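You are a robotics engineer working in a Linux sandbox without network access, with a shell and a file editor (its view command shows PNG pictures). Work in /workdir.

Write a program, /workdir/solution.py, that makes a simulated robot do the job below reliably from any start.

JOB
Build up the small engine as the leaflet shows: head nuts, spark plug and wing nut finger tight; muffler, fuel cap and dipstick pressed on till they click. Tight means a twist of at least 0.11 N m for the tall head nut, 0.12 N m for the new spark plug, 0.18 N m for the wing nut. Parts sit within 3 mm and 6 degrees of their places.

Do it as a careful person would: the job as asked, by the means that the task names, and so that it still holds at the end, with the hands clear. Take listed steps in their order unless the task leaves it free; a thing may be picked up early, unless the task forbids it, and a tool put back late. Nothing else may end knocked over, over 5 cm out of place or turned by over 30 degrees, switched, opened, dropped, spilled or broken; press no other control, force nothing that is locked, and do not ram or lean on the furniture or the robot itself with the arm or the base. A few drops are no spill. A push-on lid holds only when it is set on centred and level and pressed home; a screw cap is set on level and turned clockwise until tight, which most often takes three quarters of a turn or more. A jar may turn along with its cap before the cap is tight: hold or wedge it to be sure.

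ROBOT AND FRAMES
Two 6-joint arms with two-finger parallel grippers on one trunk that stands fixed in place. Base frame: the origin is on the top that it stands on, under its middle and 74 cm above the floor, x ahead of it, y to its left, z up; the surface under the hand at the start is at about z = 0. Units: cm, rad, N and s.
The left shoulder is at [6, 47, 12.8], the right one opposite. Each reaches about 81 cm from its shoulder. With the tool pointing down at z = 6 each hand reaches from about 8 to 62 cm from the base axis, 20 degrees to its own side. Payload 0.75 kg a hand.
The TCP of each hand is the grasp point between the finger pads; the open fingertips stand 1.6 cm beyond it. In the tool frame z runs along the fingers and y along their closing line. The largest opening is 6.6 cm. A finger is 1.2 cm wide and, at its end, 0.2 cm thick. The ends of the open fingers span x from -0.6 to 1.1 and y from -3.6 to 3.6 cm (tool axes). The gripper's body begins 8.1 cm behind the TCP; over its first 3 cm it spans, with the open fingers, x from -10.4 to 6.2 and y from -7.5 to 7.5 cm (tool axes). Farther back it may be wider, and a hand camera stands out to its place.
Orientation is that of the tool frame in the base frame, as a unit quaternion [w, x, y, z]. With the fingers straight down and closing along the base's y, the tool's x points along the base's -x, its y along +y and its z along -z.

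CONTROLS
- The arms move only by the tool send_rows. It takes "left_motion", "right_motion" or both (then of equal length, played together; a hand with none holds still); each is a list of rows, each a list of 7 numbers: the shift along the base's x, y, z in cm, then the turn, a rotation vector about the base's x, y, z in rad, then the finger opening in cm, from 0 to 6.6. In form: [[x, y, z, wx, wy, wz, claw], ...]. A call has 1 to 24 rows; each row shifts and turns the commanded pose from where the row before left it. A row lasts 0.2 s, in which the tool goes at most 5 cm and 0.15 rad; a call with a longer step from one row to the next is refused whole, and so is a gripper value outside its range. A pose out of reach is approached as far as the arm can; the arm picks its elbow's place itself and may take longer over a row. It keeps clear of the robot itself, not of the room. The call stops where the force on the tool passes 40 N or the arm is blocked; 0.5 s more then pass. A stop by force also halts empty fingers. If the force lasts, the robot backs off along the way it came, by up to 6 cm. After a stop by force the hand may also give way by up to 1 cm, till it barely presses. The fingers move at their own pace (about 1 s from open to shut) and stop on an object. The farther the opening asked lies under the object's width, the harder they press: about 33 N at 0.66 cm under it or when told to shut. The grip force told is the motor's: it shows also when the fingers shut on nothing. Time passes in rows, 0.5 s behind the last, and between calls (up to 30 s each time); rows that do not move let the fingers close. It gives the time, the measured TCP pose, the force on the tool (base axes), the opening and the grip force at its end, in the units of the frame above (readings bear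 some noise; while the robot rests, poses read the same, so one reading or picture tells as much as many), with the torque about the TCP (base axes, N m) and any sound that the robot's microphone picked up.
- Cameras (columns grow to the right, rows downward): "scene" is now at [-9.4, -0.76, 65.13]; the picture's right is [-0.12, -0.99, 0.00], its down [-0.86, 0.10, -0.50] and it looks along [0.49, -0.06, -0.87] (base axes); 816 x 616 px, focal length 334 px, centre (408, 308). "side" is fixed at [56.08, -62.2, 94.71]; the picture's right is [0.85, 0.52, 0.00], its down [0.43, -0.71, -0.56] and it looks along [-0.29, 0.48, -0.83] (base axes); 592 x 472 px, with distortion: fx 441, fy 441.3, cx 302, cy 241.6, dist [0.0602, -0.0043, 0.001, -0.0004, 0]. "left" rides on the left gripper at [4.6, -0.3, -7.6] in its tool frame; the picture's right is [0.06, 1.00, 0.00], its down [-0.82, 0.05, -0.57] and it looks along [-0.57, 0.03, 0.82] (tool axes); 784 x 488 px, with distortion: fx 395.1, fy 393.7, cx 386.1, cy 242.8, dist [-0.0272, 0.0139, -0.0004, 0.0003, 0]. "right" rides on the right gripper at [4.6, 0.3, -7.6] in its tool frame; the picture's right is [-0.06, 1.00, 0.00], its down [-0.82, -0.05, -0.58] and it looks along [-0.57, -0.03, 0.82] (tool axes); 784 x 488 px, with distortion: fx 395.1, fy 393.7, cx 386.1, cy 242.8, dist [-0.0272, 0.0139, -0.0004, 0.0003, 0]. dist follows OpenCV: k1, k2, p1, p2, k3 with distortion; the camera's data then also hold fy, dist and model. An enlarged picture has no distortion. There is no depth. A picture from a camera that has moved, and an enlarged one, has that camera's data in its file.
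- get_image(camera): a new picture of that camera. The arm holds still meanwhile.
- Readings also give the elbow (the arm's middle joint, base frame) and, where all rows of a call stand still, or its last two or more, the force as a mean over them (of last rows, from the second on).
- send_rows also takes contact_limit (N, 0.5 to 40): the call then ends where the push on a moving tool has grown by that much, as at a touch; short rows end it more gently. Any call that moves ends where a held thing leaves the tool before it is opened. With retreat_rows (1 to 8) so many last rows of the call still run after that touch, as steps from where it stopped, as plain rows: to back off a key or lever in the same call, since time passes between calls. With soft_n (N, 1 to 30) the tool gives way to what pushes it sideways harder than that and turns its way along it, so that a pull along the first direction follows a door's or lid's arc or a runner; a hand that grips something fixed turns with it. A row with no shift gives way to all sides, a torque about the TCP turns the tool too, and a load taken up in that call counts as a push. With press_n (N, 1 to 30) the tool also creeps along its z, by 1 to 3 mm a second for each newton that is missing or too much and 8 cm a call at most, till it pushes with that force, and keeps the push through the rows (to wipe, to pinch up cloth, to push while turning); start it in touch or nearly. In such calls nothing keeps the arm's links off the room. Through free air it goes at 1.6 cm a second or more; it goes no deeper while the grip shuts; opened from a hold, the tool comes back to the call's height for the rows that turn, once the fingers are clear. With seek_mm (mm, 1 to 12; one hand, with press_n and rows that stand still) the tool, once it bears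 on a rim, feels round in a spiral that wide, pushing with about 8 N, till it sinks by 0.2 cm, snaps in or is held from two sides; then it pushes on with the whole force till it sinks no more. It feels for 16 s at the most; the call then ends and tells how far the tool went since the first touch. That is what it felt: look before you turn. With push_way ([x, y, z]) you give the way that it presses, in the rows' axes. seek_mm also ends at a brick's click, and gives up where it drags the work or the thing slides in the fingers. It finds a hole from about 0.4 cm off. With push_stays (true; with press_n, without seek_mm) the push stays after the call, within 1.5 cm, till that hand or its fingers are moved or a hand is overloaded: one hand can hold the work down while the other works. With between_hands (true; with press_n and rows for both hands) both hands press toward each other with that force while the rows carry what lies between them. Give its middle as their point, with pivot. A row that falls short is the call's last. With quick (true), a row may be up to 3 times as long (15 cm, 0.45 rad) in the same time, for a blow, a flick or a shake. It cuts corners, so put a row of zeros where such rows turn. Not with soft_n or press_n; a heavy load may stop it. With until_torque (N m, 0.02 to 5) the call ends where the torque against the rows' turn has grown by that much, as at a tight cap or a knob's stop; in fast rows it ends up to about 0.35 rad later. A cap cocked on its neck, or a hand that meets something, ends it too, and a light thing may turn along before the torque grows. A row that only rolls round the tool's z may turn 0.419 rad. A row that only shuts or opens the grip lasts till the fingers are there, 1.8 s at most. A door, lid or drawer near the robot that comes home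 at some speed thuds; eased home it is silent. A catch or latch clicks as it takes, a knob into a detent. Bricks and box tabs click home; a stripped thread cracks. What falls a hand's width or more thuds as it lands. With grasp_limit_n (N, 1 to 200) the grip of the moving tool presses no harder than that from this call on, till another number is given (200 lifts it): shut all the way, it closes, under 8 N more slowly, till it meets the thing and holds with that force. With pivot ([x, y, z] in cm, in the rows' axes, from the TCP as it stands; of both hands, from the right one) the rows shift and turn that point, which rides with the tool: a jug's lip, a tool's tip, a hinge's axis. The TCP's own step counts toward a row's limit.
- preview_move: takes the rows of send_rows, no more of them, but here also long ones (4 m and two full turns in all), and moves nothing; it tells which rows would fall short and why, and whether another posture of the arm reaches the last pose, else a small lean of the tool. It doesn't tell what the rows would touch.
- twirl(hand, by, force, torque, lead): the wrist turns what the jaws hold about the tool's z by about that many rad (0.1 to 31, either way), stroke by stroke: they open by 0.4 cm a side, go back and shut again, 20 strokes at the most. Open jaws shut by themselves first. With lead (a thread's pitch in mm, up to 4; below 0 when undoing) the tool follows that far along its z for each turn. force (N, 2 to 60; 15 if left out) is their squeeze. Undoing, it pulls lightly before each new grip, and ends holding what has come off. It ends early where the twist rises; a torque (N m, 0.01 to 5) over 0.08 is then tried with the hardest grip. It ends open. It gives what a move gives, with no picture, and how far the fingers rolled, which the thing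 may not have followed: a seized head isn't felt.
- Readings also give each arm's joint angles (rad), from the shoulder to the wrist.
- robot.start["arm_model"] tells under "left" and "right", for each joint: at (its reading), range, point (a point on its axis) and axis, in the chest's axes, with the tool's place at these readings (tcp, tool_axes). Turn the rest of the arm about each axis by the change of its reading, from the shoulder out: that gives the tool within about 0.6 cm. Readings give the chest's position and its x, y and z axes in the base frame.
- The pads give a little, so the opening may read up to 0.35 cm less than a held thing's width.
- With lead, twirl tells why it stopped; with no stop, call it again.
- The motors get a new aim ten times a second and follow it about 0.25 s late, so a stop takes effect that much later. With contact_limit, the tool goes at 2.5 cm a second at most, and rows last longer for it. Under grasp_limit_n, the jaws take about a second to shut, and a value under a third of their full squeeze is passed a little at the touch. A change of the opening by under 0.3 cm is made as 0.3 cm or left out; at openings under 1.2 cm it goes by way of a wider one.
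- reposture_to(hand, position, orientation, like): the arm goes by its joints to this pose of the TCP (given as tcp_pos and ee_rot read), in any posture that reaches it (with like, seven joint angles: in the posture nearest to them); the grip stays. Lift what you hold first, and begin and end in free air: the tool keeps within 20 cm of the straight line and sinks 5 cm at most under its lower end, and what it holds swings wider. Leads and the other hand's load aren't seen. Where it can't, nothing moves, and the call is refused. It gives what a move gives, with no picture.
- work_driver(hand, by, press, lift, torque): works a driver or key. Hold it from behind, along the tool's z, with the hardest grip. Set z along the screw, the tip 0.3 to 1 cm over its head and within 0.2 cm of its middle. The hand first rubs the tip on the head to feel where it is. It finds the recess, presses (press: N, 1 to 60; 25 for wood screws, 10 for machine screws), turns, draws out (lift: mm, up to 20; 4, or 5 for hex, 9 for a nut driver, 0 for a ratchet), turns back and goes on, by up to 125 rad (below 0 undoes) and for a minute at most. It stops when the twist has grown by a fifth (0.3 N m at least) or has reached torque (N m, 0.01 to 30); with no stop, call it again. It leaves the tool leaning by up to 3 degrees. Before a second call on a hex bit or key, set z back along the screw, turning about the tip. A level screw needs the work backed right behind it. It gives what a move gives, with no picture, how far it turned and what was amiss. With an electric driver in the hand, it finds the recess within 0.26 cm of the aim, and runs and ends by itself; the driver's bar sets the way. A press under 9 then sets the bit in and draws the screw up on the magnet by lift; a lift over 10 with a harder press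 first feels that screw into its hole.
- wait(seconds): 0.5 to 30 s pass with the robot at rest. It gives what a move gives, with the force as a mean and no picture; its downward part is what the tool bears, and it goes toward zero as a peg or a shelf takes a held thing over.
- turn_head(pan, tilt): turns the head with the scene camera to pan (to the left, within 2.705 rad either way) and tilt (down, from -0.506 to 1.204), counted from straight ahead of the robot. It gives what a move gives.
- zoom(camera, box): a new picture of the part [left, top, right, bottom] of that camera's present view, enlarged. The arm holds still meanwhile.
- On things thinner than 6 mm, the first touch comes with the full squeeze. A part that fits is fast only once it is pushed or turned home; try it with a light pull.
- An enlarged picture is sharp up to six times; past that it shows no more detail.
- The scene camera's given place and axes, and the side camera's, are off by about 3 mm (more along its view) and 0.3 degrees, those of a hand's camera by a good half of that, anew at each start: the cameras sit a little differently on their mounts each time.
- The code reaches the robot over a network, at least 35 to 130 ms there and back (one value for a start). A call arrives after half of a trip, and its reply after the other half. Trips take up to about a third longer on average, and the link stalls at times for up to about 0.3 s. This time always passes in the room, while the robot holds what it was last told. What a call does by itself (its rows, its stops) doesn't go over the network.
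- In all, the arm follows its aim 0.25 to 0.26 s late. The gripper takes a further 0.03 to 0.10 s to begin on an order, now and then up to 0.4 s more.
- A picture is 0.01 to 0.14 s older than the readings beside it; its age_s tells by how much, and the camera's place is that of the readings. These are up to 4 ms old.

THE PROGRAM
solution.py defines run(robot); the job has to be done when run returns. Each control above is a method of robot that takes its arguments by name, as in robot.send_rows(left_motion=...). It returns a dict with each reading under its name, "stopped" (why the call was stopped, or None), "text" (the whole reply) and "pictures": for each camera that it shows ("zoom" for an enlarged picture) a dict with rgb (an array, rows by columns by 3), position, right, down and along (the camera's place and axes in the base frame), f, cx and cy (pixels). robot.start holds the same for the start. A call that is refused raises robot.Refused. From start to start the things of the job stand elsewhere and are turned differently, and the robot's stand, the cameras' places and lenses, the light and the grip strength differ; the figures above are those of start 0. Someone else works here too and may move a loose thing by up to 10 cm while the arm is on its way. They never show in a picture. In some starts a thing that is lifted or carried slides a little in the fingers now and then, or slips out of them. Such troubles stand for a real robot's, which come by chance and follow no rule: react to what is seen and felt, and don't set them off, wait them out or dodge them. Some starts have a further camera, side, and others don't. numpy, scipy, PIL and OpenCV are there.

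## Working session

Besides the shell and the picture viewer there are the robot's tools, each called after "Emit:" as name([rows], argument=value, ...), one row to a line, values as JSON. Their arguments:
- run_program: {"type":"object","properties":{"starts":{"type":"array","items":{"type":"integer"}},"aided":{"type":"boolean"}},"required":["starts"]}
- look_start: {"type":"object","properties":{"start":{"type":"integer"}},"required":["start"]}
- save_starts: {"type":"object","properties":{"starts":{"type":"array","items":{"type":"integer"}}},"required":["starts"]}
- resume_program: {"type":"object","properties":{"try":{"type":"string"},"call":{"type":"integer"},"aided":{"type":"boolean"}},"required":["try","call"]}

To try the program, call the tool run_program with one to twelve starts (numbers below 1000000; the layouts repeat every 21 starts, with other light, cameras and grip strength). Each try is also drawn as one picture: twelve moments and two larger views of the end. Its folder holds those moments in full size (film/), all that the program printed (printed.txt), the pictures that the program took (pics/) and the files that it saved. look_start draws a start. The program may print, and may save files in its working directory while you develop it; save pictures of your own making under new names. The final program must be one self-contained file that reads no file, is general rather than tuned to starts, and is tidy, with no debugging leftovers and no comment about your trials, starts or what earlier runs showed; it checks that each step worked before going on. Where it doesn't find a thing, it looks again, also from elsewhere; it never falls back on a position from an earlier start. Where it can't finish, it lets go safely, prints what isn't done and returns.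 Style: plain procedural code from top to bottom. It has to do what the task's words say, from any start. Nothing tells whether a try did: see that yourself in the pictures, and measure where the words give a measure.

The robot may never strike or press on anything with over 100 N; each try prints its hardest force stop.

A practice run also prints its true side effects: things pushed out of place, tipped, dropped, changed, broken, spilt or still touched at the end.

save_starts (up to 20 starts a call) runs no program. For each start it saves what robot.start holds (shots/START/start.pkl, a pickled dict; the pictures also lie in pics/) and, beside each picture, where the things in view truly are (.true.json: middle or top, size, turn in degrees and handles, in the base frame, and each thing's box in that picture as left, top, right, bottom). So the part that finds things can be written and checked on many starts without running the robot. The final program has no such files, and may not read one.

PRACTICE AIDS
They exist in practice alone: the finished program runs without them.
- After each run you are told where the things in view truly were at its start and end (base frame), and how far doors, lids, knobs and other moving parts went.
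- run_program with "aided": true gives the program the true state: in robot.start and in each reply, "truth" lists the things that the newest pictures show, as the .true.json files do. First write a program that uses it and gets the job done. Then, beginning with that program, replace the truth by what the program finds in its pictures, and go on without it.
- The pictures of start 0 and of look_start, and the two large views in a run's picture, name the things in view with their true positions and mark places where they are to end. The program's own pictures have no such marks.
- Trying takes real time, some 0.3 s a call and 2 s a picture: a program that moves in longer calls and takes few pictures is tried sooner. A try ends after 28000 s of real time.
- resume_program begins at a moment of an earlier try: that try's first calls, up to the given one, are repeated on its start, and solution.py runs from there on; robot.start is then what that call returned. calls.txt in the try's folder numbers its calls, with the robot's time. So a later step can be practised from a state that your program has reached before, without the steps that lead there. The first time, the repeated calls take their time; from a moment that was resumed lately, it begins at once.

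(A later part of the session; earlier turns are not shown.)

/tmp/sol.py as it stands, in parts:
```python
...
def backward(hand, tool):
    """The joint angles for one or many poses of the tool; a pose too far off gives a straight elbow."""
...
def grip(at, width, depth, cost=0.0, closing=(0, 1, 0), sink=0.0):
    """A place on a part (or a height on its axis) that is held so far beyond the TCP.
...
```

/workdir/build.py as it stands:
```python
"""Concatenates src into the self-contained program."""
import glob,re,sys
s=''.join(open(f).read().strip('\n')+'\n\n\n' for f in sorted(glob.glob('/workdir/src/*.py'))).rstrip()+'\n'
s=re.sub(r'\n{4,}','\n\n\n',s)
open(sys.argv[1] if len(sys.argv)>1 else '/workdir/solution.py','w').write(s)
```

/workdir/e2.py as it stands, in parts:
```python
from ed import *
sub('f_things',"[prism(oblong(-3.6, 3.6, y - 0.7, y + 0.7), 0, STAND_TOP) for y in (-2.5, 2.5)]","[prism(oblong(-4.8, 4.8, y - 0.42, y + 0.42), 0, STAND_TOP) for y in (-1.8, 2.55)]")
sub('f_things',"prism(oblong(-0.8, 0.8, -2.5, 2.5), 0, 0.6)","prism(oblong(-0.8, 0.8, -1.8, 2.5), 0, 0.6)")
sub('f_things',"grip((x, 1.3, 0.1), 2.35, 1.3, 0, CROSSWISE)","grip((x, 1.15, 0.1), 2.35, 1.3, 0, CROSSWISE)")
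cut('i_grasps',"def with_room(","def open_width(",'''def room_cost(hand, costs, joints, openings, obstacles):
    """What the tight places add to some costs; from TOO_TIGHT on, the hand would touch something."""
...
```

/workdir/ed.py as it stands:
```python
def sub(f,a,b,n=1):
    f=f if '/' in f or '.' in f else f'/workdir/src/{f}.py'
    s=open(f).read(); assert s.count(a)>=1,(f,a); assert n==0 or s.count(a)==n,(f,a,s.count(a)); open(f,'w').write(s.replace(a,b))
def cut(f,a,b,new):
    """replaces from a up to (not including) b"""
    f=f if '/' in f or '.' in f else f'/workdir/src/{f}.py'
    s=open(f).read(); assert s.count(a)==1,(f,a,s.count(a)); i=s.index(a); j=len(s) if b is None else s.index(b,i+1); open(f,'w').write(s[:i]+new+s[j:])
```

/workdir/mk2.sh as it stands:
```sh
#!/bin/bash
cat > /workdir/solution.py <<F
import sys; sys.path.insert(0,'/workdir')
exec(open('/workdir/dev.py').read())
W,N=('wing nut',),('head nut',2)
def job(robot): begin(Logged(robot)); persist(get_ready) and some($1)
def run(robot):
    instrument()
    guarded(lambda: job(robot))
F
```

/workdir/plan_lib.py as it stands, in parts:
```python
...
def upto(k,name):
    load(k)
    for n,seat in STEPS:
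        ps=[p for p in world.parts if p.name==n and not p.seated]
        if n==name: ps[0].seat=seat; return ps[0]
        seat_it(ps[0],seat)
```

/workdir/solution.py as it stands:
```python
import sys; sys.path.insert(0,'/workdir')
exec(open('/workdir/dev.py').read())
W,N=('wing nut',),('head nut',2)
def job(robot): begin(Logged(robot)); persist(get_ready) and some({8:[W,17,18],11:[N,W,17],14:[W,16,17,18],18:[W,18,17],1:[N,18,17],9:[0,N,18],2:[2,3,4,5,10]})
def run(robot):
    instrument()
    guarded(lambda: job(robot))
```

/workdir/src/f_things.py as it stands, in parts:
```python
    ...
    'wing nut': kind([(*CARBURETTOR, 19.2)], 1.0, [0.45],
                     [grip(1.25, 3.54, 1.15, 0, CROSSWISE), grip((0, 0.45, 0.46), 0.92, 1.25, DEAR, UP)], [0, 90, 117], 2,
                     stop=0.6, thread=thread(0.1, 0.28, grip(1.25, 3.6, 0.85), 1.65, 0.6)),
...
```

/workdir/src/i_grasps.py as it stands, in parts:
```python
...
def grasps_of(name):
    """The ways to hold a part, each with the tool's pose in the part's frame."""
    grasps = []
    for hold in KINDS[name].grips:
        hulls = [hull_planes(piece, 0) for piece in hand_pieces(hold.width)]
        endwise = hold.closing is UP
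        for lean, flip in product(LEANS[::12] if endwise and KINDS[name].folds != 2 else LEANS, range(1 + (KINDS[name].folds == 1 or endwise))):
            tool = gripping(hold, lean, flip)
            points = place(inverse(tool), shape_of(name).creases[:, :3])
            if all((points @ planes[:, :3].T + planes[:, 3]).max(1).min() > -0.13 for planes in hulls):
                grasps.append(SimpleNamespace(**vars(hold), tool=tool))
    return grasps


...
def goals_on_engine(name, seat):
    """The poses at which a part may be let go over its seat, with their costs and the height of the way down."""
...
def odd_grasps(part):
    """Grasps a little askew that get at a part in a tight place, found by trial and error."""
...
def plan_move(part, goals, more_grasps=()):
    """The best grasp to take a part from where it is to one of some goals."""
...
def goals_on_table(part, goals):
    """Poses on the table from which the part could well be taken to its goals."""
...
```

```bash
cd /workdir && python3 - <<'E'
from ed import *
sub('f_things',"grip((0, 0.45, 0.46), 0.92, 1.25, DEAR, UP)], [0, 90, 117], 2,","grip((0, 0.45, 0.46), 0.92, 1.25, DEAR, UP),\n                      grip((1.27, 0, 1.55), 0.9, 1.15, DEAR + 0.5, CROSSWISE)], [0, 90, 117], 2,")
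sub('i_grasps',"        for lean, flip in product(LEANS[::12] if endwise and KINDS[name].folds != 2 else LEANS, range(1 + (KINDS[name].folds == 1 or endwise))):",
"        leans = LEANS[::12] if endwise and KINDS[name].folds != 2 else LEANS\n        for lean, flip in product(leans, range(1 + (endwise or hold.at[:2].any()))):")
E
python3 - <<'E'
from plan_lib import *
p=upto(18,'wing nut')
g=goals_on_engine(p.name,p.seat); print(plan_move(p,g).cost); b=plan_move(p,goals_on_table(p,g),odd_grasps(p)); print(b.cost,b.grasp.at,backward('right',b.pick))
E
./mk2.sh "{18:[W],8:[W],11:[W],14:[W],2:[2,3,4,5],9:[N,18],1:[N,10]}"
```

```text
inf
4.1250355413809014 [1.27 0.   1.55] [1.37 0.16 2.41 0.19 1.31 0.23]
```

```bash
cd /workdir && ./mk2.sh "{18:[W],8:[W],11:[W],14:[W],2:[2,3,4,5,10],9:[N,18],1:[N]}"
```

```text
(no output)
```

Emit:
run_program(starts=[18,8,11,14,2,9,1], aided=true)

```text
start 18: the program ran to its end; ended at 420 s after 404 calls; force stops 0; side effects: none; picture: runs/033_start18/film.png
truly, at the start (base frame, cm): intake valve middle [38.4, -45.1, 0.7], turned 172.0 degrees; exhaust valve middle [26.7, -15.4, 0.7], turned -20.0 degrees; dowel sleeve middle [52.7, 36.3, 0.7], turned 9.0 degrees; dowel sleeve middle [6.7, 31.7, 0.7], turned -83.0 degrees; copper head gasket middle [48.9, 26.5, 1.3], turned -120.0 degrees; cylinder head middle [12.0, 14.2, 1.5], turned -65.0 degrees; air cleaner pan middle [17.3, 0.7, 0.7], turned -64.0 degrees; pleated element middle [10.3, -19.8, 1.8], turned -86.0 degrees; air cleaner lid middle [26.4, -36.7, 0.6], turned 104.0 degrees; tank strainer middle [13.0, 31.1, 1.6], turned 111.0 degrees; tall head nut middle [32.2, -43.6, 0.9], turned -180.0 degrees; tall head nut middle [33.0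, -22.9, 0.9], turned 65.0 degrees; tall head nut middle [13.2, -10.0, 0.9], turned 31.0 degrees; tall head nut middle [18.5, -6.6, 0.9], turned 7.0 degrees; new spark plug middle [43.5, -30.5, 6.4], turned -85.0 degrees; wing nut middle [5.5, -35.0, 0.8], turned 141.0 degrees
truly, at the end (base frame, cm): intake valve middle [38.4, -45.1, 0.7], turned 172.0 degrees; exhaust valve middle [26.7, -15.4, 0.7], turned -20.0 degrees; dowel sleeve middle [52.7, 36.3, 0.7], turned 9.0 degrees; dowel sleeve middle [6.7, 31.7, 0.7], turned -83.0 degrees; copper head gasket middle [48.9, 26.5, 1.3], turned -120.0 degrees; cylinder head middle [12.0, 14.2, 1.5], turned -65.0 degrees; air cleaner pan middle [17.3, 0.7, 0.7], turned -64.0 degrees; pleated element middle [10.3, -19.8, 1.8], turned -86.0 degrees; air cleaner lid middle [26.4, -36.7, 0.6], turned 104.0 degrees; tank strainer middle [13.0, 31.1, 1.6], turned 111.0 degrees; tall head nut middle [32.2, -43.6, 0.9], turned -180.0 degrees; tall head nut middle [33.0, -22.9, 0.9], turned 65.0 degrees; tall head nut middle [13.2, -10.0, 0.9], turned 31.0 degrees; tall head nut middle [18.5, -6.6, 0.9], turned 7.0 degrees; new spark plug middle [43.5, -30.5, 6.4], turned -85.0 degrees; wing nut middle [29.0, -8.0, 20.8], turned -122.0 degrees
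trouble: the fingers do not get down to the wing nut

start 8: the program ran to its end; ended at 381 s after 271 calls; force stops 0; side effects: none; picture: runs/033_start8/film.png
truly, at the start (base frame, cm): intake valve middle [13.3, -19.7, 0.7], turned -132.0 degrees; exhaust valve middle [48.7, -5.1, 0.7], turned -95.0 degrees; dowel sleeve middle [25.2, 19.5, 0.7], turned -171.0 degrees; dowel sleeve middle [30.5, 9.6, 0.7], turned 62.0 degrees; copper head gasket middle [43.0, 21.4, 1.3], turned -88.0 degrees; cylinder head middle [29.2, 31.3, 1.5], turned 23.0 degrees; air cleaner pan middle [11.8, -5.1, 0.7], turned 26.0 degrees; pleated element middle [19.4, -56.7, 1.8], turned -34.0 degrees; air cleaner lid middle [31.8, -31.0, 0.6], turned -178.0 degrees; tank strainer middle [59.5, 28.9, 1.6], turned 151.0 degrees; tall head nut middle [45.2, 3.0, 0.9], turned 4.0 degrees; tall head nut middle [37.8, -26.1, 0.9], turned 75.0 degrees; tall head nut middle [38.6, -37.4, 0.9], turned -157.0 degrees; tall head nut middle [11.8, -33.2, 0.9], turned 72.0 degrees; new spark plug middle [45.5, -42.1, 6.4], turned -97.0 degrees; wing nut middle [35.7, -20.4, 0.7], turned 98.0 degrees
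truly, at the end (base frame, cm): intake valve middle [13.3, -19.7, 0.7], turned -132.0 degrees; dowel sleeve middle [25.2, 19.5, 0.7], turned -171.0 degrees; dowel sleeve middle [30.5, 9.6, 0.7], turned 62.0 degrees; copper head gasket middle [43.0, 21.4, 1.3], turned -88.0 degrees; cylinder head middle [29.2, 31.3, 1.5], turned 23.0 degrees; air cleaner pan middle [11.8, -5.1, 0.7], turned 26.0 degrees; pleated element middle [19.4, -56.7, 1.8], turned -34.0 degrees; air cleaner lid middle [31.8, -31.0, 0.6], turned -178.0 degrees; tank strainer middle [59.5, 28.9, 1.6], turned 151.0 degrees; tall head nut middle [37.8, -26.1, 0.9], turned 75.0 degrees; tall head nut middle [38.6, -37.4, 0.9], turned -157.0 degrees; tall head nut middle [11.8, -33.2, 0.9], turned 72.0 degrees; new spark plug middle [45.5, -42.1, 6.4], turned -97.0 degrees; wing nut middle [29.0, -18.0, 20.8], turned 58.0 degrees; muffler middle [47.4, 38.8, 2.1], turned -162.0 degrees; fuel cap middle [9.3, 3.5, 1.0], turned -17.0 degrees
trouble: there is no way to take the wing nut

start 11: the program ran to its end; ended at 273 s after 210 calls; force stops 0; side effects: none; picture: runs/033_start11/film.png
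truly, at the start (base frame, cm): intake valve middle [38.9, -31.4, 0.7], turned 2.0 degrees; exhaust valve middle [34.4, -24.1, 0.7], turned -89.0 degrees; dowel sleeve middle [43.2, 13.5, 0.7], turned -15.0 degrees; dowel sleeve middle [56.3, 39.4, 0.7], turned -121.0 degrees; copper head gasket middle [42.2, 32.8, 1.3], turned -114.0 degrees; cylinder head middle [27.4, 27.7, 1.5], turned -163.0 degrees; air cleaner pan middle [20.1, -34.7, 0.7], turned -83.0 degrees; pleated element middle [15.9, 5.2, 1.8], turned -32.0 degrees; air cleaner lid middle [34.8, -46.1, 0.6], turned 153.0 degrees; tank strainer middle [40.0, 50.3, 1.6], turned 62.0 degrees; tall head nut middle [39.6, -11.2, 0.9], turned 139.0 degrees; tall head nut middle [11.5, -5.5, 0.9], turned 160.0 degrees; tall head nut middle [26.2, -20.7, 0.9], turned 83.0 degrees; tall head nut middle [18.7, -7.2, 0.9], turned 162.0 degrees; new spark plug middle [45.4, -28.6, 6.4], turned -99.0 degrees; wing nut middle [33.9, -10.1, 0.7], turned 104.0 degrees
truly, at the end (base frame, cm): intake valve middle [38.9, -31.4, 0.7], turned 2.0 degrees; exhaust valve middle [34.4, -24.1, 0.7], turned -89.0 degrees; dowel sleeve middle [43.2, 13.5, 0.7], turned -15.0 degrees; dowel sleeve middle [56.3, 39.4, 0.7], turned -121.0 degrees; copper head gasket middle [42.2, 32.8, 1.3], turned -114.0 degrees; cylinder head middle [27.4, 27.7, 1.5], turned -163.0 degrees; air cleaner pan middle [20.1, -34.7, 0.7], turned -83.0 degrees; pleated element middle [15.9, 5.2, 1.8], turned -32.0 degrees; air cleaner lid middle [34.8, -46.1, 0.6], turned 153.0 degrees; tank strainer middle [40.0, 50.3, 1.6], turned 62.0 degrees; tall head nut middle [39.6, -11.2, 0.9], turned 139.0 degrees; tall head nut middle [11.5, -5.5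, 0.9], turned 160.0 degrees; tall head nut middle [26.2, -20.7, 0.9], turned 83.0 degrees; tall head nut middle [18.7, -7.2, 0.9], turned 162.0 degrees; new spark plug middle [45.4, -28.6, 6.4], turned -99.0 degrees; wing nut middle [29.0, -8.0, 20.8], turned -118.0 degrees

start 14: the program ran to its end; ended at 347 s after 228 calls; force stops 0; side effects: none; picture: runs/033_start14/film.png
truly, at the start (base frame, cm): intake valve middle [20.5, -31.7, 0.7], turned 91.0 degrees; exhaust valve middle [13.8, -4.4, 0.7], turned -55.0 degrees; dowel sleeve middle [55.3, 27.1, 0.7], turned 144.0 degrees; dowel sleeve middle [39.4, 25.1, 0.7], turned -20.0 degrees; copper head gasket middle [52.2, 16.3, 1.3], turned -94.0 degrees; cylinder head middle [25.9, 25.7, 1.5], turned 94.0 degrees; air cleaner pan middle [6.8, -21.1, 0.7], turned -134.0 degrees; pleated element middle [27.0, -44.6, 1.8], turned 128.0 degrees; air cleaner lid middle [36.9, -46.8, 0.6], turned 57.0 degrees; tank strainer middle [45.3, 27.7, 1.6], turned 5.0 degrees; tall head nut middle [13.3, 14.1, 0.9], turned 112.0 degrees; tall head nut middle [20.5, 7.1, 0.9], turned -96.0 degrees; tall head nut middle [49.2, -4.2, 0.9], turned 41.0 degrees; tall head nut middle [33.9, -31.0, 0.9], turned -55.0 degrees; new spark plug middle [44.0, -25.6, 6.4], turned -75.0 degrees; wing nut middle [22.2, -7.3, 0.7], turned -18.0 degrees
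truly, at the end (base frame, cm): intake valve middle [20.5, -31.7, 0.7], turned 91.0 degrees; exhaust valve middle [13.8, -4.4, 0.7], turned -55.0 degrees; dowel sleeve middle [55.3, 27.1, 0.7], turned 144.0 degrees; dowel sleeve middle [39.4, 25.1, 0.7], turned -20.0 degrees; copper head gasket middle [52.2, 16.3, 1.3], turned -94.0 degrees; cylinder head middle [25.9, 25.7, 1.5], turned 94.0 degrees; air cleaner pan middle [6.8, -21.1, 0.7], turned -134.0 degrees; pleated element middle [27.0, -44.6, 1.8], turned 128.0 degrees; air cleaner lid middle [36.9, -46.8, 0.6], turned 57.0 degrees; tank strainer middle [45.3, 27.7, 1.6], turned 5.0 degrees; tall head nut middle [13.3, 14.1, 0.9], turned 112.0 degrees; tall head nut middle [20.5, 7.1, 0.9], turned -96.0 degrees; tall head nut middle [49.2, -4.2, 0.9], turned 41.0 degrees; tall head nut middle [33.9, -31.0, 0.9], turned -55.0 degrees; new spark plug middle [44.0, -25.6, 6.4], turned -75.0 degrees; wing nut middle [29.0, -8.0, 20.8], turned 76.0 degrees
trouble: there is no way to take the wing nut
trouble: the wing nut is not in the hand

start 2: the program ran to its end; ended at 1316 s after 1379 calls; force stops 0; side effects: none; picture: runs/033_start2/film.png
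truly, at the start (base frame, cm): intake valve middle [13.8, -14.3, 0.7], turned -143.0 degrees; exhaust valve middle [5.5, -32.0, 0.7], turned 61.0 degrees; dowel sleeve middle [22.7, 49.7, 0.7], turned 29.0 degrees; copper head gasket middle [42.1, 23.5, 1.3], turned -91.0 degrees; cylinder head middle [52.9, 3.6, 1.5], turned 77.0 degrees; air cleaner pan middle [13.3, 6.9, 0.7], turned 58.0 degrees; pleated element middle [30.4, -30.1, 1.8], turned 77.0 degrees; air cleaner lid middle [31.9, -48.7, 0.6], turned 132.0 degrees; tank strainer middle [23.4, 21.3, 1.6], turned -158.0 degrees; tall head nut middle [31.8, -17.8, 0.9], turned -49.0 degrees; tall head nut middle [43.0, -43.2, 0.9], turned -35.0 degrees; tall head nut middle [24.3, -31.9, 0.9], turned 65.0 degrees; tall head nut middle [23.7, -15.0, 0.9], turned -91.0 degrees; new spark plug middle [45.3, -21.7, 6.4], turned -89.0 degrees; wing nut middle [39.9, -36.8, 0.8], turned 173.0 degrees; muffler middle [46.3, 40.7, 2.1], turned -106.0 degrees
truly, at the end (base frame, cm): intake valve middle [13.8, -14.3, 0.7], turned -143.0 degrees; exhaust valve middle [5.5, -32.0, 0.7], turned 61.0 degrees; dowel sleeve middle [29.0, 6.5, 16.0], turned -91.0 degrees; copper head gasket middle [32.0, 2.5, 16.1], turned -90.0 degrees; cylinder head middle [32.0, 2.5, 17.7], turned -90.0 degrees; air cleaner pan middle [13.3, 6.9, 0.7], turned 58.0 degrees; pleated element middle [30.4, -30.1, 1.8], turned 77.0 degrees; air cleaner lid middle [31.9, -48.7, 0.6], turned 132.0 degrees; tank strainer middle [23.4, 21.3, 1.6], turned -158.0 degrees; tall head nut middle [31.8, -17.8, 0.9], turned -49.0 degrees; tall head nut middle [43.0, -43.2, 0.9], turned -35.0 degrees; tall head nut middle [24.3, -31.9, 0.9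], turned 65.0 degrees; tall head nut middle [23.7, -15.0, 0.9], turned -91.0 degrees; new spark plug middle [45.3, -21.7, 6.4], turned -89.0 degrees; wing nut middle [39.9, -36.8, 0.8], turned 173.0 degrees; muffler middle [46.3, 40.7, 2.1], turned -106.0 degrees
trouble: the spark plug is not on its place
trouble: the spark plug is not on its place
trouble: the spark plug is not on its place
trouble: the spark plug is not on its place
trouble: the spark plug is not on its place
trouble: the spark plug is not on its place
trouble: the spark plug is not on its place
trouble: the spark plug is not on its place
gave up at 10

start 9: the program ran to its end; ended at 320 s after 246 calls; force stops 0; side effects: none; picture: runs/033_start9/film.png
truly, at the start (base frame, cm): intake valve middle [20.5, 2.5, 0.7], turned 168.0 degrees; exhaust valve middle [43.6, -38.4, 0.7], turned -153.0 degrees; dowel sleeve middle [26.1, 43.2, 0.7], turned 97.0 degrees; dowel sleeve middle [29.9, 51.4, 0.7], turned 131.0 degrees; copper head gasket middle [53.1, 19.4, 1.3], turned -66.0 degrees; cylinder head middle [11.5, 15.9, 1.5], turned -108.0 degrees; air cleaner pan middle [30.1, -15.4, 0.7], turned -118.0 degrees; pleated element middle [6.5, -17.7, 1.8], turned -23.0 degrees; air cleaner lid middle [31.8, -32.3, 0.6], turned 116.0 degrees; tank strainer middle [31.0, 24.3, 1.6], turned -111.0 degrees; tall head nut middle [22.2, -0.3, 0.9], turned -103.0 degrees; tall head nut middle [34.2, -22.9, 0.9], turned 84.0 degrees; tall head nut middle [8.6, -10.2, 0.9], turned -71.0 degrees; tall head nut middle [13.6, -28.4, 0.9], turned 3.0 degrees; new spark plug middle [44.0, -23.3, 6.4], turned -80.0 degrees; wing nut middle [21.4, -31.5, 0.8], turned -148.0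 degrees
truly, at the end (base frame, cm): intake valve middle [19.9, 2.6, 0.7], turned 163.0 degrees; exhaust valve middle [43.6, -38.4, 0.7], turned -153.0 degrees; dowel sleeve middle [26.1, 43.2, 0.7], turned 97.0 degrees; dowel sleeve middle [29.9, 51.4, 0.7], turned 131.0 degrees; copper head gasket middle [53.1, 19.4, 1.3], turned -66.0 degrees; cylinder head middle [11.5, 15.9, 1.5], turned -108.0 degrees; air cleaner pan middle [30.1, -15.4, 0.7], turned -118.0 degrees; pleated element middle [6.5, -17.7, 1.8], turned -23.0 degrees; air cleaner lid middle [31.8, -32.3, 0.6], turned 116.0 degrees; tank strainer middle [31.0, 24.3, 1.6], turned -111.0 degrees; tall head nut middle [35.0, 6.5, 20.3], turned -90.0 degrees; tall head nut middle [34.2, -22.9, 0.9], turned 84.0 degrees; tall head nut middle [8.6, -10.2, 0.9], turned -71.0 degrees; tall head nut middle [13.6, -28.4, 0.9], turned 3.0 degrees; new spark plug middle [44.0, -23.3, 6.4], turned -80.0 degrees; wing nut middle [21.4, -31.5, 0.8], turned -148.0 degrees
trouble: the fingers do not get down to the head nut

start 1: the program ran to its end; ended at 203 s after 140 calls; force stops 0; side effects: none; picture: runs/033_start1/film.png
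truly, at the start (base frame, cm): intake valve middle [19.2, -38.2, 0.7], turned -129.0 degrees; exhaust valve middle [28.4, -54.8, 0.7], turned 166.0 degrees; dowel sleeve middle [9.7, 29.3, 0.7], turned -74.0 degrees; dowel sleeve middle [42.9, 16.7, 0.7], turned -139.0 degrees; copper head gasket middle [43.7, 28.9, 1.3], turned -90.0 degrees; cylinder head middle [31.1, 23.4, 1.5], turned -99.0 degrees; air cleaner pan middle [23.5, -20.5, 0.7], turned 24.0 degrees; pleated element middle [16.7, -6.8, 1.8], turned 128.0 degrees; air cleaner lid middle [35.3, -34.8, 0.6], turned 149.0 degrees; tank strainer middle [49.3, 16.9, 1.6], turned 59.0 degrees; tall head nut middle [47.9, -6.5, 0.9], turned 156.0 degrees; tall head nut middle [26.8, -30.6, 0.9], turned -171.0 degrees; tall head nut middle [15.7, -25.9, 0.9], turned 135.0 degrees; new spark plug middle [46.0, -33.7, 6.4], turned -87.0 degrees; wing nut middle [36.4, -27.0, 0.8], turned 129.0 degrees; muffler middle [54.9, 25.7, 2.1], turned -158.0 degrees
truly, at the end (base frame, cm): intake valve middle [19.2, -38.2, 0.7], turned -129.0 degrees; exhaust valve middle [28.4, -54.8, 0.7], turned 166.0 degrees; dowel sleeve middle [9.7, 29.3, 0.7], turned -74.0 degrees; dowel sleeve middle [42.9, 16.7, 0.7], turned -139.0 degrees; copper head gasket middle [43.7, 28.9, 1.3], turned -90.0 degrees; cylinder head middle [31.1, 23.4, 1.5], turned -99.0 degrees; air cleaner pan middle [23.5, -20.5, 0.7], turned 24.0 degrees; pleated element middle [16.7, -6.8, 1.8], turned 128.0 degrees; air cleaner lid middle [35.3, -34.8, 0.6], turned 149.0 degrees; tank strainer middle [49.3, 16.9, 1.6], turned 59.0 degrees; tall head nut middle [47.9, -6.5, 0.9], turned 156.0 degrees; tall head nut middle [35.0, 1.5, 20.3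], turned -90.0 degrees; tall head nut middle [26.8, -30.6, 0.9], turned -171.0 degrees; tall head nut middle [15.7, -25.9, 0.9], turned 135.0 degrees; new spark plug middle [46.0, -33.7, 6.4], turned -87.0 degrees; wing nut middle [36.4, -27.0, 0.8], turned 129.0 degrees
```

```bash
cd /workdir; export SKIP='engine \|^    \|^  File\|preview\|settle\|blob\|found with\|checkpoint\|^survey'; cat lg; echo; grep -v "$SKIP" runs/033_start2/log.txt | grep -n -A40 "STEP spark" | cut -c1-220 | head -70; grep "found with\|survey:" runs/033_start2/log.txt | head -14 | cut -c1-200
```

```text
#!/bin/bash
# lg RUN [from] [to]: compact log
awk -F'[][|]' -v a=${2:-37} -v b=${3:-99999} '/^\[/{on=($2>=a&&$2<=b)} on' /workdir/runs/$1/log.txt | grep -v "${SKIP:-engine \|settle \|^    \|^  File}" | sed 's/  */ /g; s/\[ /[/g; s/ \]/]/g; s/array//g; s/score //; s/True //' | cut -c1-${W:-150}

80:[410|469s] STEP spark plug
81-[534|565s] survey: muffler[46 41] element[ 30 -30] fuel cap[26 41] pan[13  7] lid[ 32 -48] strainer[23 22] exhaust valve[  5 -32] head nut[ 24 -32] intake valve[ 14 -14] head nut[ 24 -15] head nut[ 32 -18] head nut[ 4
82-[539|575s]   seated spark plug None score 0.19 n 694 at [-0.06  0.17 -0.33] tilt 1.3
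83-[543|577s]   seated spark plug None score 0.20 n 703 at [-0.09  0.14 -0.34] tilt 0.6
84-[543|577s] TROUBLE the spark plug is not on its place ['part_for:43', 'height_on_seat:24', 'lose:14']
85:[545|585s] STEP spark plug
86-[654|672s] survey: muffler[46 41] element[ 30 -30] fuel cap[26 41] pan[13  7] lid[ 32 -48] strainer[23 22] intake valve[ 14 -14] head nut[ 24 -32] exhaust valve[  5 -32] head nut[ 24 -15] head nut[ 32 -18] head nut[ 4
87-[659|680s]   seated spark plug None score 0.20 n 761 at [-0.05  0.15  0.49] tilt 0.6
88-[663|682s]   seated spark plug None score 0.18 n 755 at [-0.01  0.05  0.34] tilt 0.2
89-[663|682s] TROUBLE the spark plug is not on its place ['part_for:43', 'height_on_seat:24', 'lose:14']
90:[665|691s] STEP spark plug
91-[777|777s] survey: muffler[46 41] element[ 30 -30] fuel cap[26 41] lid[ 32 -48] pan[13  7] strainer[23 22] exhaust valve[  5 -32] intake valve[ 14 -14] head nut[ 24 -32] head nut[ 32 -18] head nut[ 24 -15] head nut[ 4
92-[782|783s]   seated spark plug None score 0.19 n 694 at [-0.08  0.15 -0.35] tilt 1.3
93-[786|785s]   seated spark plug None score 0.19 n 686 at [-0.05  0.15 -0.37] tilt 0.7
94-[786|785s] TROUBLE the spark plug is not on its place ['part_for:43', 'height_on_seat:24', 'lose:14']
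95:[788|794s] STEP spark plug
96-[886|877s] survey: muffler[46 41] element[ 30 -30] fuel cap[26 41] pan[13  7] lid[ 32 -48] strainer[23 22] intake valve[ 14 -14] head nut[ 24 -32] exhaust valve[  5 -32] head nut[ 24 -15] head nut[ 32 -18] head nut[ 4
97-[891|884s]   seated spark plug None score 0.21 n 661 at [-0.11  0.14 -0.45] tilt 0.4
98-[895|886s]   seated spark plug None score 0.20 n 681 at [-0.09  0.14 -0.39] tilt 0.7
99-[895|886s] TROUBLE the spark plug is not on its place ['part_for:43', 'height_on_seat:24', 'lose:14']
100:[897|895s] STEP spark plug
101-[1016|983s] survey: muffler[46 41] element[ 30 -30] fuel cap[26 41] pan[13  7] lid[ 32 -48] strainer[23 22] intake valve[ 13 -14] exhaust valve[  5 -32] head nut[ 24 -32] head nut[ 24 -15] head nut[ 32 -18] head nut[
102-[1021|991s]   seated spark plug None score 0.19 n 681 at [-0.08  0.14 -0.37] tilt 0.9
103-[1025|993s]   seated spark plug None score 0.20 n 665 at [-0.1   0.12 -0.41] tilt 0.7
104-[1025|993s] TROUBLE the spark plug is not on its place ['part_for:43', 'height_on_seat:24', 'lose:14']
105:[1027|1001s] STEP spark plug
106-[1138|1087s] survey: muffler[46 41] element[ 30 -30] fuel cap[26 41] pan[13  7] lid[ 32 -48] strainer[23 22] exhaust valve[  5 -32] intake valve[ 14 -14] head nut[ 24 -32] head nut[ 32 -18] head nut[ 24 -15] head nut
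107-[1143|1094s]   seated spark plug None score 0.18 n 689 at [-0.02  0.11 -0.35] tilt 0.8
108-[1147|1097s]   seated spark plug None score 0.20 n 676 at [-0.09  0.14 -0.42] tilt 0.9
109-[1147|1097s] TROUBLE the spark plug is not on its place ['part_for:43', 'height_on_seat:24', 'lose:14']
110:[1149|1105s] STEP spark plug
111-[1249|1193s] survey: muffler[46 41] element[ 30 -30] fuel cap[26 41] pan[13  7] lid[ 32 -48] strainer[23 22] exhaust valve[  5 -32] intake valve[ 14 -14] head nut[ 24 -32] head nut[ 32 -18] head nut[ 24 -15] head nut
112-[1254|1201s]   seated spark plug None score 0.20 n 806 at [0.05 0.   0.91] tilt 1.7
113-[1258|1203s]   seated spark plug None score 0.20 n 727 at [-0.09  0.11 -0.29] tilt 0.1
114-[1258|1203s] TROUBLE the spark plug is not on its place ['part_for:43', 'height_on_seat:24', 'lose:14']
115:[1260|1212s] STEP spark plug
116-[1368|1295s] survey: muffler[46 41] element[ 30 -30] fuel cap[26 41] pan[13  7] lid[ 32 -48] strainer[23 22] exhaust valve[  5 -32] head nut[ 24 -32] head nut[ 24 -15] head nut[ 32 -18] head nut[ 43 -43] wing nut[ 40
117-[1373|1305s]   seated spark plug None score 0.18 n 761 at [0.04 0.04 0.31] tilt 0.9
118-[1377|1307s]   seated spark plug None score 0.19 n 693 at [-0.09  0.16 -0.37] tilt 1.5
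119-[1377|1307s] TROUBLE the spark plug is not on its place ['part_for:43', 'height_on_seat:24', 'lose:14']
120-[1379|1316s] real 1833 cpu 374
[60|68s]  found with scene missing ['dowel sleeve', 'spark plug', 'dipstick']
[74|110s]  found with right missing ['spark plug', 'dipstick']
[81|120s]  found with left missing ['spark plug', 'dipstick']
[90|126s]  found with left missing ['spark plug', 'dipstick']
[97|136s]  found with right missing ['spark plug', 'dipstick']
[109|144s]  found with left missing ['spark plug', 'dipstick']
[115|151s]  found with right missing ['spark plug', 'dipstick']
[125|154s]  found with right missing ['spark plug', 'dipstick']
[134|158s]  found with right missing ['spark plug', 'dipstick']
[147|168s]  found with left missing ['spark plug', 'dipstick']
[156|179s]  found with right missing ['spark plug', 'dipstick']
[156|179s] survey: gasket[42 24] head[53  4] muffler[46 41] element[ 30 -30] fuel cap[26 41] lid[ 32 -48] pan[13  7] strainer[23 22] head nut[ 24 -32] exhaust valve[  5 -32] intake valve[ 13 -14] head
[435|481s]  found with scene missing ['spark plug', 'dipstick']
[445|509s]  found with left missing ['spark plug', 'dipstick']
```

```bash
cd /workdir && export SKIP='engine \|^    \|^  File\|preview\|settle\|blob\|found with\|checkpoint\|survey:'; for k in 8 14 18; do echo "== $k"; grep -v "$SKIP" runs/033_start$k/log.txt | cut -c1-200 | head -48; done
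```

```text
== 8
[84|132s] STEP pull wing nut
[84|132s]   plan wing nut at [ 34.1 -20.6   0.8] inf
[89|132s]   plan wing nut at [ 34.1 -20.6   0.8] 3.15 right lean 93 [0.   0.45 0.46] [0.6 0.2 2.1 0.5 0.7 1.6] [ 0.   0.   2.3 -0.   0.9 -0.7]
[92|144s]   part wing nut True score 0.46 n 250 off [ 0.06  0.08 -0.09] [-15.5  24.5   4.6]
[95|146s]   part wing nut True score 0.41 n 471 off [ 0.06  0.07 -0.05] [-14.   24.7   4.6]
[98|149s]   part wing nut True score 0.41 n 676 off [ 0.06  0.08 -0.1 ] [-10.2  25.7   2.8]
[103|154s]   fingers (0,) w=0.86 g=32.8 F=[0.6, 0.6, 0.1] M=[-0.04, 0.1, 0.1]
[105|155s]   held wing nut score 0.57 (0.57/0.72) n 103 off [0.07 0.05 0.03] [-0.2  0.  -0.8] w=0.86
[109|165s]   fingers (1.96,) w=1.95 g=0.1 F=[-0.6, -0.6, 2.8] M=[0.04, -0.12, 0.02]
[111|167s]   plan wing nut at [ 33.2 -47.3   0.7] 1.41 right lean 45 [0.   0.   1.25] [ 0.6  0.   2.6 -1.2  0.8 -0.6] [ 0.8 -0.4  2.2  0.3  0.6 -0.4]
[113|171s]   part wing nut True score 0.48 n 208 off [-0.   -0.58 -0.03] [-18.6 -19.7  -6.4]
[113|171s]   plan wing nut at [ 33.1 -47.8   0.7] inf
[120|171s]   plan wing nut at [ 33.1 -47.8   0.7] 2.31 right lean 107 [0.   0.   1.25] [-0.2  0.1  2.3  0.3  1.  -2.6] [1.4 0.7 1.3 0.1 0.8 0.4]
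[122|177s]   part wing nut True score 0.29 n 236 off [-0.02  0.02 -0.1 ] [-28.1  -8.8  -1.4]
[130|183s]   part wing nut True score 0.29 n 489 off [-0.04  0.04 -0.14] [-28.5  -8.1  -2.1]
[133|186s]   part wing nut True score 0.29 n 720 off [-0.08  0.06 -0.16] [-27.7  -8.7  -3.5]
[136|190s]   fingers (0,) w=3.33 g=32.9 F=[5.8, -1.5, 0.8] M=[0.01, 0.07, -0.09]
[138|191s]   held wing nut score 0.66 (0.39/0.66) n 220 off [ 0.23 -0.04 -0.1 ] [-2.8  4.2 -9.8] w=3.33
[143|205s]   fingers (4.43,) w=4.39 g=0.0 F=[-1.0, -2.7, 4.2] M=[-0.12, -0.07, -0.07]
[144|207s]   plan wing nut at [15.4  9.7  0.7] 1.41 left lean 52 [0.   0.   1.25] [-1.   0.2  2.3 -1.1  0.7 -1.1] [-1.2  0.6  1.  -0.1  0.6  0.1]
[148|218s]   part wing nut True score 0.41 n 219 off [-0.04  0.15 -0.13] [-22.2  15.3   0.2]
[148|218s]   plan wing nut at [15.5  9.9  0.5] inf
[148|218s]   plan wing nut at [15.5  9.9  0.5] 2.24 left lean 87 [0.   0.   1.25] [-1.3  0.2  2.   0.   0.8  0.8] [-1.3  0.2  2.1 -0.2  0.7 -0.7]
[151|229s]   part wing nut True score 0.43 n 219 off [-0.04 -0.06  0.05] [-11.7  30.   -8.9]
[153|230s]   part wing nut True score 0.45 n 392 off [0.11 0.15 0.21] [-13.5  26.4 -12. ]
[159|235s]   part wing nut True score 0.42 n 622 off [-0.05 -0.08  0.07] [-14.2  25.1 -10.3]
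[162|238s]   fingers (0,) w=3.4 g=33.5 F=[-0.4, -0.4, 4.5] M=[0.13, -0.02, -0.13]
[164|240s]   held wing nut score 0.67 (0.67/0.67) n 224 off [-0.02  0.02 -0.02] [ 0.   0.1 -0. ] w=3.4
[168|248s]   fingers (4.5,) w=4.49 g=0.0 F=[-2.9, 2.8, 3.9] M=[-0.42, -0.59, 0.28]
[169|249s]   plan wing nut at [16.9 10.1  0.7] 1.39 left lean 52 [0.   0.   1.25] [-1.6  0.2  2.2  1.   0.7  1.1] [-1.2  0.6  1.  -0.1  0.6  0.1]
[172|256s]   part wing nut True score 0.44 n 228 off [-0.2   0.05 -0.15] [-14.4 -23.    9.7]
[172|256s] TROUBLE there is no way to take the wing nut ['bring:233']
[174|265s] STEP pull wing nut
[174|265s]   plan wing nut at [16.7 10.2  0.7] inf
[174|265s]   plan wing nut at [16.7 10.2  0.7] 2.04 left lean 84 [0.   0.   1.25] [-1.3  0.2  2.1  0.1  0.7 -0.9] [-1.4  0.3  1.9  0.2  1.1 -0.9]
[176|271s]   part wing nut True score 0.42 n 221 off [0.15 0.07 0.11] [  8.8 -30.   10.5]
[179|273s]   part wing nut True score 0.39 n 408 off [ 0.24 -0.02 -0.12] [  7.8 -29.5  11.3]
[182|276s]   part wing nut True score 0.37 n 629 off [0.12 0.   0.04] [  2.  -28.3   7.3]
[191|284s]   fingers (0,) w=3.37 g=32.9 F=[-2.1, 3.6, 4.5] M=[0.16, -0.03, 0.06]
[193|286s]   held wing nut score 0.67 (0.67/0.69) n 219 off [-0.1   0.04  0.01] [ 0.   0.7 -0.9] w=3.37
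[197|291s]   fingers (4.47,) w=4.36 g=0.1 F=[1.8, 1.7, 9.0] M=[-0.05, 0.13, -0.1]
[198|293s]   plan wing nut at [16.9 10.1  0.7] 1.39 left lean 52 [0.   0.   1.25] [-1.6  0.2  2.2  1.   0.7  1.1] [-1.2  0.6  1.  -0.1  0.6  0.1]
[201|301s]   part wing nut True score 0.41 n 225 off [ 0.19  0.14 -0.17] [-13.8 -23.4   2. ]
[201|301s]   plan wing nut at [17.  10.2  0.7] inf
[201|301s]   plan wing nut at [17.  10.2  0.7] 2.27 left lean 88 [0.   0.   1.25] [-1.3  0.2  2.1 -0.1  0.8  2.2] [-1.4  0.3  1.8  0.2  1.1  1.9]
[203|306s]   part wing nut True score 0.41 n 241 off [ 0.04 -0.01 -0.02] [ -3.3 -27.    7.1]
[208|310s]   part wing nut True score 0.31 n 488 off [-0.07  0.15  0.18] [ -4.9 -26.6   3.8]
[210|312s]   part wing nut True score 0.32 n 720 off [0.03 0.13 0.32] [ -5.6 -25.9   6.6]
== 14
[56|73s] STEP pull wing nut
[56|73s]   plan wing nut at [22.6 -6.8  0.8] inf
[56|73s]   plan wing nut at [22.6 -6.8  0.8] 3.38 left lean 86 [0.   0.45 0.46] [-1.4  0.8  1.1  0.4  1.2  1.8] [-0.2  0.3  1.9 -0.1  1.  -0.7]
[59|120s]   part wing nut True score 0.45 n 249 off [ 0.06  0.07 -0.17] [25.9 -1.2  4.2]
[67|127s]   part wing nut True score 0.41 n 490 off [ 0.06  0.05 -0.23] [26.1 -0.1  4.9]
[70|130s]   part wing nut True score 0.41 n 704 off [ 0.07  0.03 -0.23] [26.3 -0.1  4.5]
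[78|138s]   fingers (0,) w=0.85 g=32.6 F=[1.4, -13.7, -0.2] M=[-0.14, -0.05, 0.06]
[80|139s]   held wing nut score 0.65 (0.41/0.65) n 100 off [0.   0.07 0.59] [-1.3 -0.7 -7.2] w=0.85
[86|157s]   fingers (1.95,) w=1.95 g=0.1 F=[-4.4, 0.3, 1.6] M=[0.06, -0.11, 0.05]
[87|159s]   plan wing nut at [41.9 35.1  0.7] 2.93 left lean 75 [0.   0.   1.25] [-0.2  0.1  2.2 -0.2  0.5  1.1] [-1.5  0.6  1.3  1.4  1.2  1.4]
[89|163s]   part wing nut True score 0.60 n 220 off [-0.43  0.01 -0.15] [-27.3  -4.9  -2.5]
[89|163s]   plan wing nut at [41.4 35.2  1. ] inf
[89|163s]   plan wing nut at [41.4 35.2  1. ] 2.02 left lean 113 [0.   0.   1.25] [-0.3  0.2  2.  -0.1  0.8  0.9] [-0.4  0.5  1.7  0.2  1.4  0.6]
[91|166s]   part wing nut True score 0.64 n 213 off [ 0.04  0.03 -0.  ] [-1.5  4.1 -2.3]
[93|168s]   part wing nut True score 0.60 n 408 off [0.   0.04 0.03] [-0.6  2.  -1.5]
[96|170s]   part wing nut True score 0.63 n 614 off [-0.    0.05  0.06] [-1.3  3.3 -2. ]
[103|178s]   fingers (0,) w=3.44 g=33.2 F=[-5.1, 2.0, -0.3] M=[0.04, -0.12, -0.09]
[105|179s]   held wing nut score 0.73 (0.73/0.74) n 193 off [-0.01 -0.06 -0.01] [ 0.2 -0.3 -0.3] w=3.44
[109|185s]   fingers (4.54,) w=4.54 g=0.0 F=[-1.1, 1.1, 2.4] M=[-0.13, -0.07, -0.08]
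[110|187s]   plan wing nut at [41.9 35.1  0.7] 1.63 left lean 60 [0.   0.   1.25] [-0.   0.2  2.2 -0.8  0.7  1.8] [-1.5  0.6  1.1  1.1  1.2  1.7]
[112|191s]   part wing nut True score 0.25 n 252 off [ 0.55 -0.27 -0.21] [-25.8  -8.4   3.3]
[112|191s]   plan wing nut at [42.3 34.9  0.7] inf
[112|191s]   plan wing nut at [42.3 34.9  0.7] 2.24 left lean 91 [0.   0.   1.25] [-0.3  0.3  1.9 -0.1  1.  -2.1] [-0.4  0.2  2.1  0.2  0.7 -2.4]
[115|200s]   part wing nut True score 0.35 n 242 off [-0.06  0.09 -0.  ] [-21.4 -18.2   3.6]
[120|204s]   part wing nut True score 0.35 n 470 off [-0.04  0.06  0.07] [-21.8 -16.9   3.2]
[124|207s]   part wing nut True score 0.35 n 717 off [-0.03  0.06  0.07] [-21.7 -17.4   2.8]
[132|215s]   fingers (0,) w=3.41 g=32.7 F=[-7.2, 0.7, 2.2] M=[0.08, 0.02, 0.02]
[134|216s]   held wing nut score 0.59 (0.59/0.62) n 216 off [-0.01 -0.02 -0.05] [ 0.   0.6 -0.4] w=3.41
[138|222s]   fingers (4.5,) w=4.44 g=0.0 F=[4.1, 0.8, 3.2] M=[-0.12, 0.0, -0.01]
[139|224s]   plan wing nut at [41.9 35.1  0.7] 1.66 left lean 60 [0.   0.   1.25] [-0.   0.2  2.2 -0.8  0.6  1.8] [-1.5  0.6  1.1  1.1  1.2  1.7]
[142|231s]   part wing nut True score 0.27 n 254 off [ 0.34 -0.17 -0.19] [-25.  -10.2   4.8]
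[142|231s] TROUBLE there is no way to take the wing nut ['bring:233']
[143|236s] STEP pull wing nut
[143|236s]   plan wing nut at [42.1 35.1  0.7] inf
[143|236s]   plan wing nut at [42.1 35.1  0.7] 2.38 left lean 94 [0.   0.   1.25] [-0.3  0.3  1.8 -0.   1.1 -2.4] [-0.3  0.4  1.8  0.1  1.2  2.1]
[145|242s]   part wing nut True score 0.35 n 235 off [-0.08  0.22  0.  ] [-21.3 -15.6   7.9]
[148|245s]   part wing nut True score 0.34 n 491 off [-0.02  0.05 -0.37] [-19.7 -21.    3.2]
[151|247s]   part wing nut True score 0.35 n 737 off [ 0.03 -0.04 -0.12] [-19.4 -21.    4.8]
[160|256s]   fingers (0,) w=0.0 g=20.6 F=[4.3, -0.9, 6.3] M=[-0.01, -0.14, 0.11]
[162|258s]   held wing nut score 0.07 (0.07/0.64) n 145 off [0.01 0.02 0.  ] [0.  0.  0.5] w=0.0
[162|258s] TROUBLE the wing nut is not in the hand ['bring:226', 'take:171', '<lambda>:48', 'sight_held:78']
[163|263s] STEP pull wing nut
[184|263s]   plan wing nut at [40.5 38.8  1.1] 3.04 left lean 97 [0.   0.   1.25] [ 0.   0.2  2.1 -0.5  0.9  2. ] [-1.5  0.7  1.4  1.8  1.3  1. ]
[186|292s]   part wing nut True score 0.63 n 233 off [0.22 0.02 0.05] [ 1.1 -4.6  3.6]
[191|297s]   part wing nut True score 0.58 n 479 off [ 0.21 -0.08 -0.01] [ 1.5 -1.4  1.9]
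[193|298s]   part wing nut True score 0.60 n 729 off [ 0.21 -0.09 -0.03] [ 1.7 -0.7  1.5]
[200|306s]   fingers (0,) w=3.45 g=32.8 F=[3.1, -1.8, 0.4] M=[-0.08, 0.14, 0.11]
[202|307s]   held wing nut score 0.68 (0.68/0.68) n 231 off [ 0.04 -0.01 -0.04] [-0.1  0.9  0.4] w=3.45
== 18
[162|181s] STEP pull wing nut
[280|280s]   plan wing nut at [  4.9 -36.2   0.7] inf
[288|280s]   plan wing nut at [  4.9 -36.2   0.7] 5.06 right lean 69 [0.   0.   1.25] [ 1.5 -0.1  2.6  0.1  1.1  0.2] [0.7 0.  2.4 0.6 0.9 1.1]
[290|285s]   part wing nut True score 0.52 n 222 off [-0.03  0.02  0.04] [-23.   13.9  -0.2]
[295|289s]   part wing nut True score 0.50 n 449 off [-0.04  0.04  0.09] [-23.1  13.8  -0.3]
[300|293s]   part wing nut True score 0.45 n 657 off [-0.04  0.03  0.08] [-22.2  15.   -1. ]
[302|296s]   fingers (0,) w=3.14 g=32.7 F=[0.4, -0.2, 5.1] M=[-0.06, 0.05, 0.01]
[304|297s]   held wing nut score 0.73 (0.73/0.73) n 142 off [-0.13  0.04 -0.06] [-1.4 -0.6  3.9] w=3.14
[308|306s]   fingers (4.24,) w=4.19 g=0.1 F=[0.2, -4.5, 9.2] M=[0.19, 0.01, 0.11]
[310|308s]   plan wing nut at [ 20.2 -24.5   0.7] 1.60 right lean 52 [0.   0.   1.25] [ 0.5 -0.   2.6  1.1  0.7  0.9] [ 1.3 -0.1  2.  -0.9  0.8  1.3]
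[312|310s]   part wing nut True score 0.43 n 226 off [ 0.31  0.56 -0.14] [25.5  9.2 -6.7]
[313|310s]   plan wing nut at [ 20.7 -24.2   0.7] 2.69 right lean 75 [0.   0.   1.25] [ 0.7 -0.   2.4  0.4  0.8 -1.3] [0.6 0.6 1.3 1.2 1.9 1.2]
[316|317s]   part wing nut True score 0.37 n 208 off [-0.03  0.22  0.02] [27.7 -1.7 -9.4]
[319|320s]   part wing nut True score 0.34 n 426 off [-0.02  0.09  0.1 ] [27.6  0.7 -5.4]
[323|323s]   part wing nut True score 0.33 n 659 off [-0.01  0.02  0.11] [27.  2. -9.]
[325|326s] TROUBLE the fingers do not get down to the wing nut ['bring:229', 'take:162']
[326|330s] STEP pull wing nut
[326|330s]   plan wing nut at [ 20.6 -24.2   0.7] inf
[333|330s]   plan wing nut at [ 20.6 -24.2   0.7] 1.92 right lean 88 [0.   0.   1.25] [ 0.9  0.   2.3  0.1  0.8 -0.8] [ 1.1 -0.1  2.5 -0.2  0.6 -0.6]
[335|337s]   part wing nut True score 0.38 n 226 off [-0.02 -0.04  0.07] [29.2 -7.1 -5.1]
[339|340s]   part wing nut True score 0.38 n 372 off [-0.02 -0.03 -0.04] [29.  -8.4 -8.8]
[344|344s]   part wing nut True score 0.37 n 592 off [-0.01 -0.01 -0.05] [28.9 -9.  -9.5]
[353|353s]   fingers (0,) w=3.38 g=32.6 F=[2.9, 0.3, 5.4] M=[0.04, -0.27, -0.05]
[355|354s]   held wing nut score 0.62 (0.62/0.62) n 212 off [-0.04 -0.06 -0.02] [-0.1  0.2 -2.8] w=3.38
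[359|360s]   fingers (4.4799999999999995,) w=4.44 g=0.0 F=[1.6, 0.1, 3.8] M=[0.13, -0.06, -0.02]
[361|362s]   plan wing nut at [ 20.2 -24.5   0.7] 1.59 right lean 52 [0.   0.   1.25] [ 0.5 -0.   2.6  1.1  0.7  0.9] [ 1.3 -0.1  2.  -0.9  0.8  1.3]
[364|369s]   part wing nut True score 0.43 n 214 off [ 0.34  0.42 -0.16] [25.8  7.9  1.3]
[365|369s]   plan wing nut at [ 20.6 -24.4   0.7] 3.11 right lean 90 [0.   0.   1.25] [ 0.9  0.1  2.2  0.2  1.  -1.1] [0.6 0.6 1.3 1.4 2.  1.1]
[368|376s]   part wing nut True score 0.42 n 226 off [-0.09  0.04  0.01] [27.2  1.1 -6.8]
[371|379s]   part wing nut True score 0.41 n 384 off [-0.06  0.03  0.11] [27.3  0.3 -7.8]
[373|380s]   part wing nut True score 0.37 n 597 off [-0.07  0.05  0.08] [27.  1. -8.]
[382|389s]   fingers (0,) w=3.44 g=33.4 F=[5.5, 5.4, 0.4] M=[-0.06, 0.03, 0.04]
[384|390s]   held wing nut score 0.57 (0.57/0.58) n 222 off [-0.03 -0.09 -0.  ] [ 0.   0.6 -0. ] w=3.44
[390|402s]   held wing nut score 0.71 (0.71/0.71) n 629 off [-0.02  0.17 -0.11] [-0.  -0.9 -1.5] w=3.44
[395|405s]   held wing nut score 0.68 (0.68/0.68) n 630 off [ 0.   -0.02 -0.  ] [-0.  -0.4 -0.1] w=3.44
[397|408s]   over seat [ 0.02 -0.02  0.57] w=3.44 g=32.6 F=[2.6, 1.7, 6.0] M=[-0.22, 0.13, 0.12]
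[398|410s]   fingers (4.54,) w=4.54 g=0.0 F=[-2.8, -2.2, -1.4] M=[0.11, -0.02, -0.05]
[402|412s]   seated wing nut 0.57 score 0.66 n 735 at [ 0.01 -0.01  0.58] tilt 0.4
[404|420s] real 572 cpu 113
```

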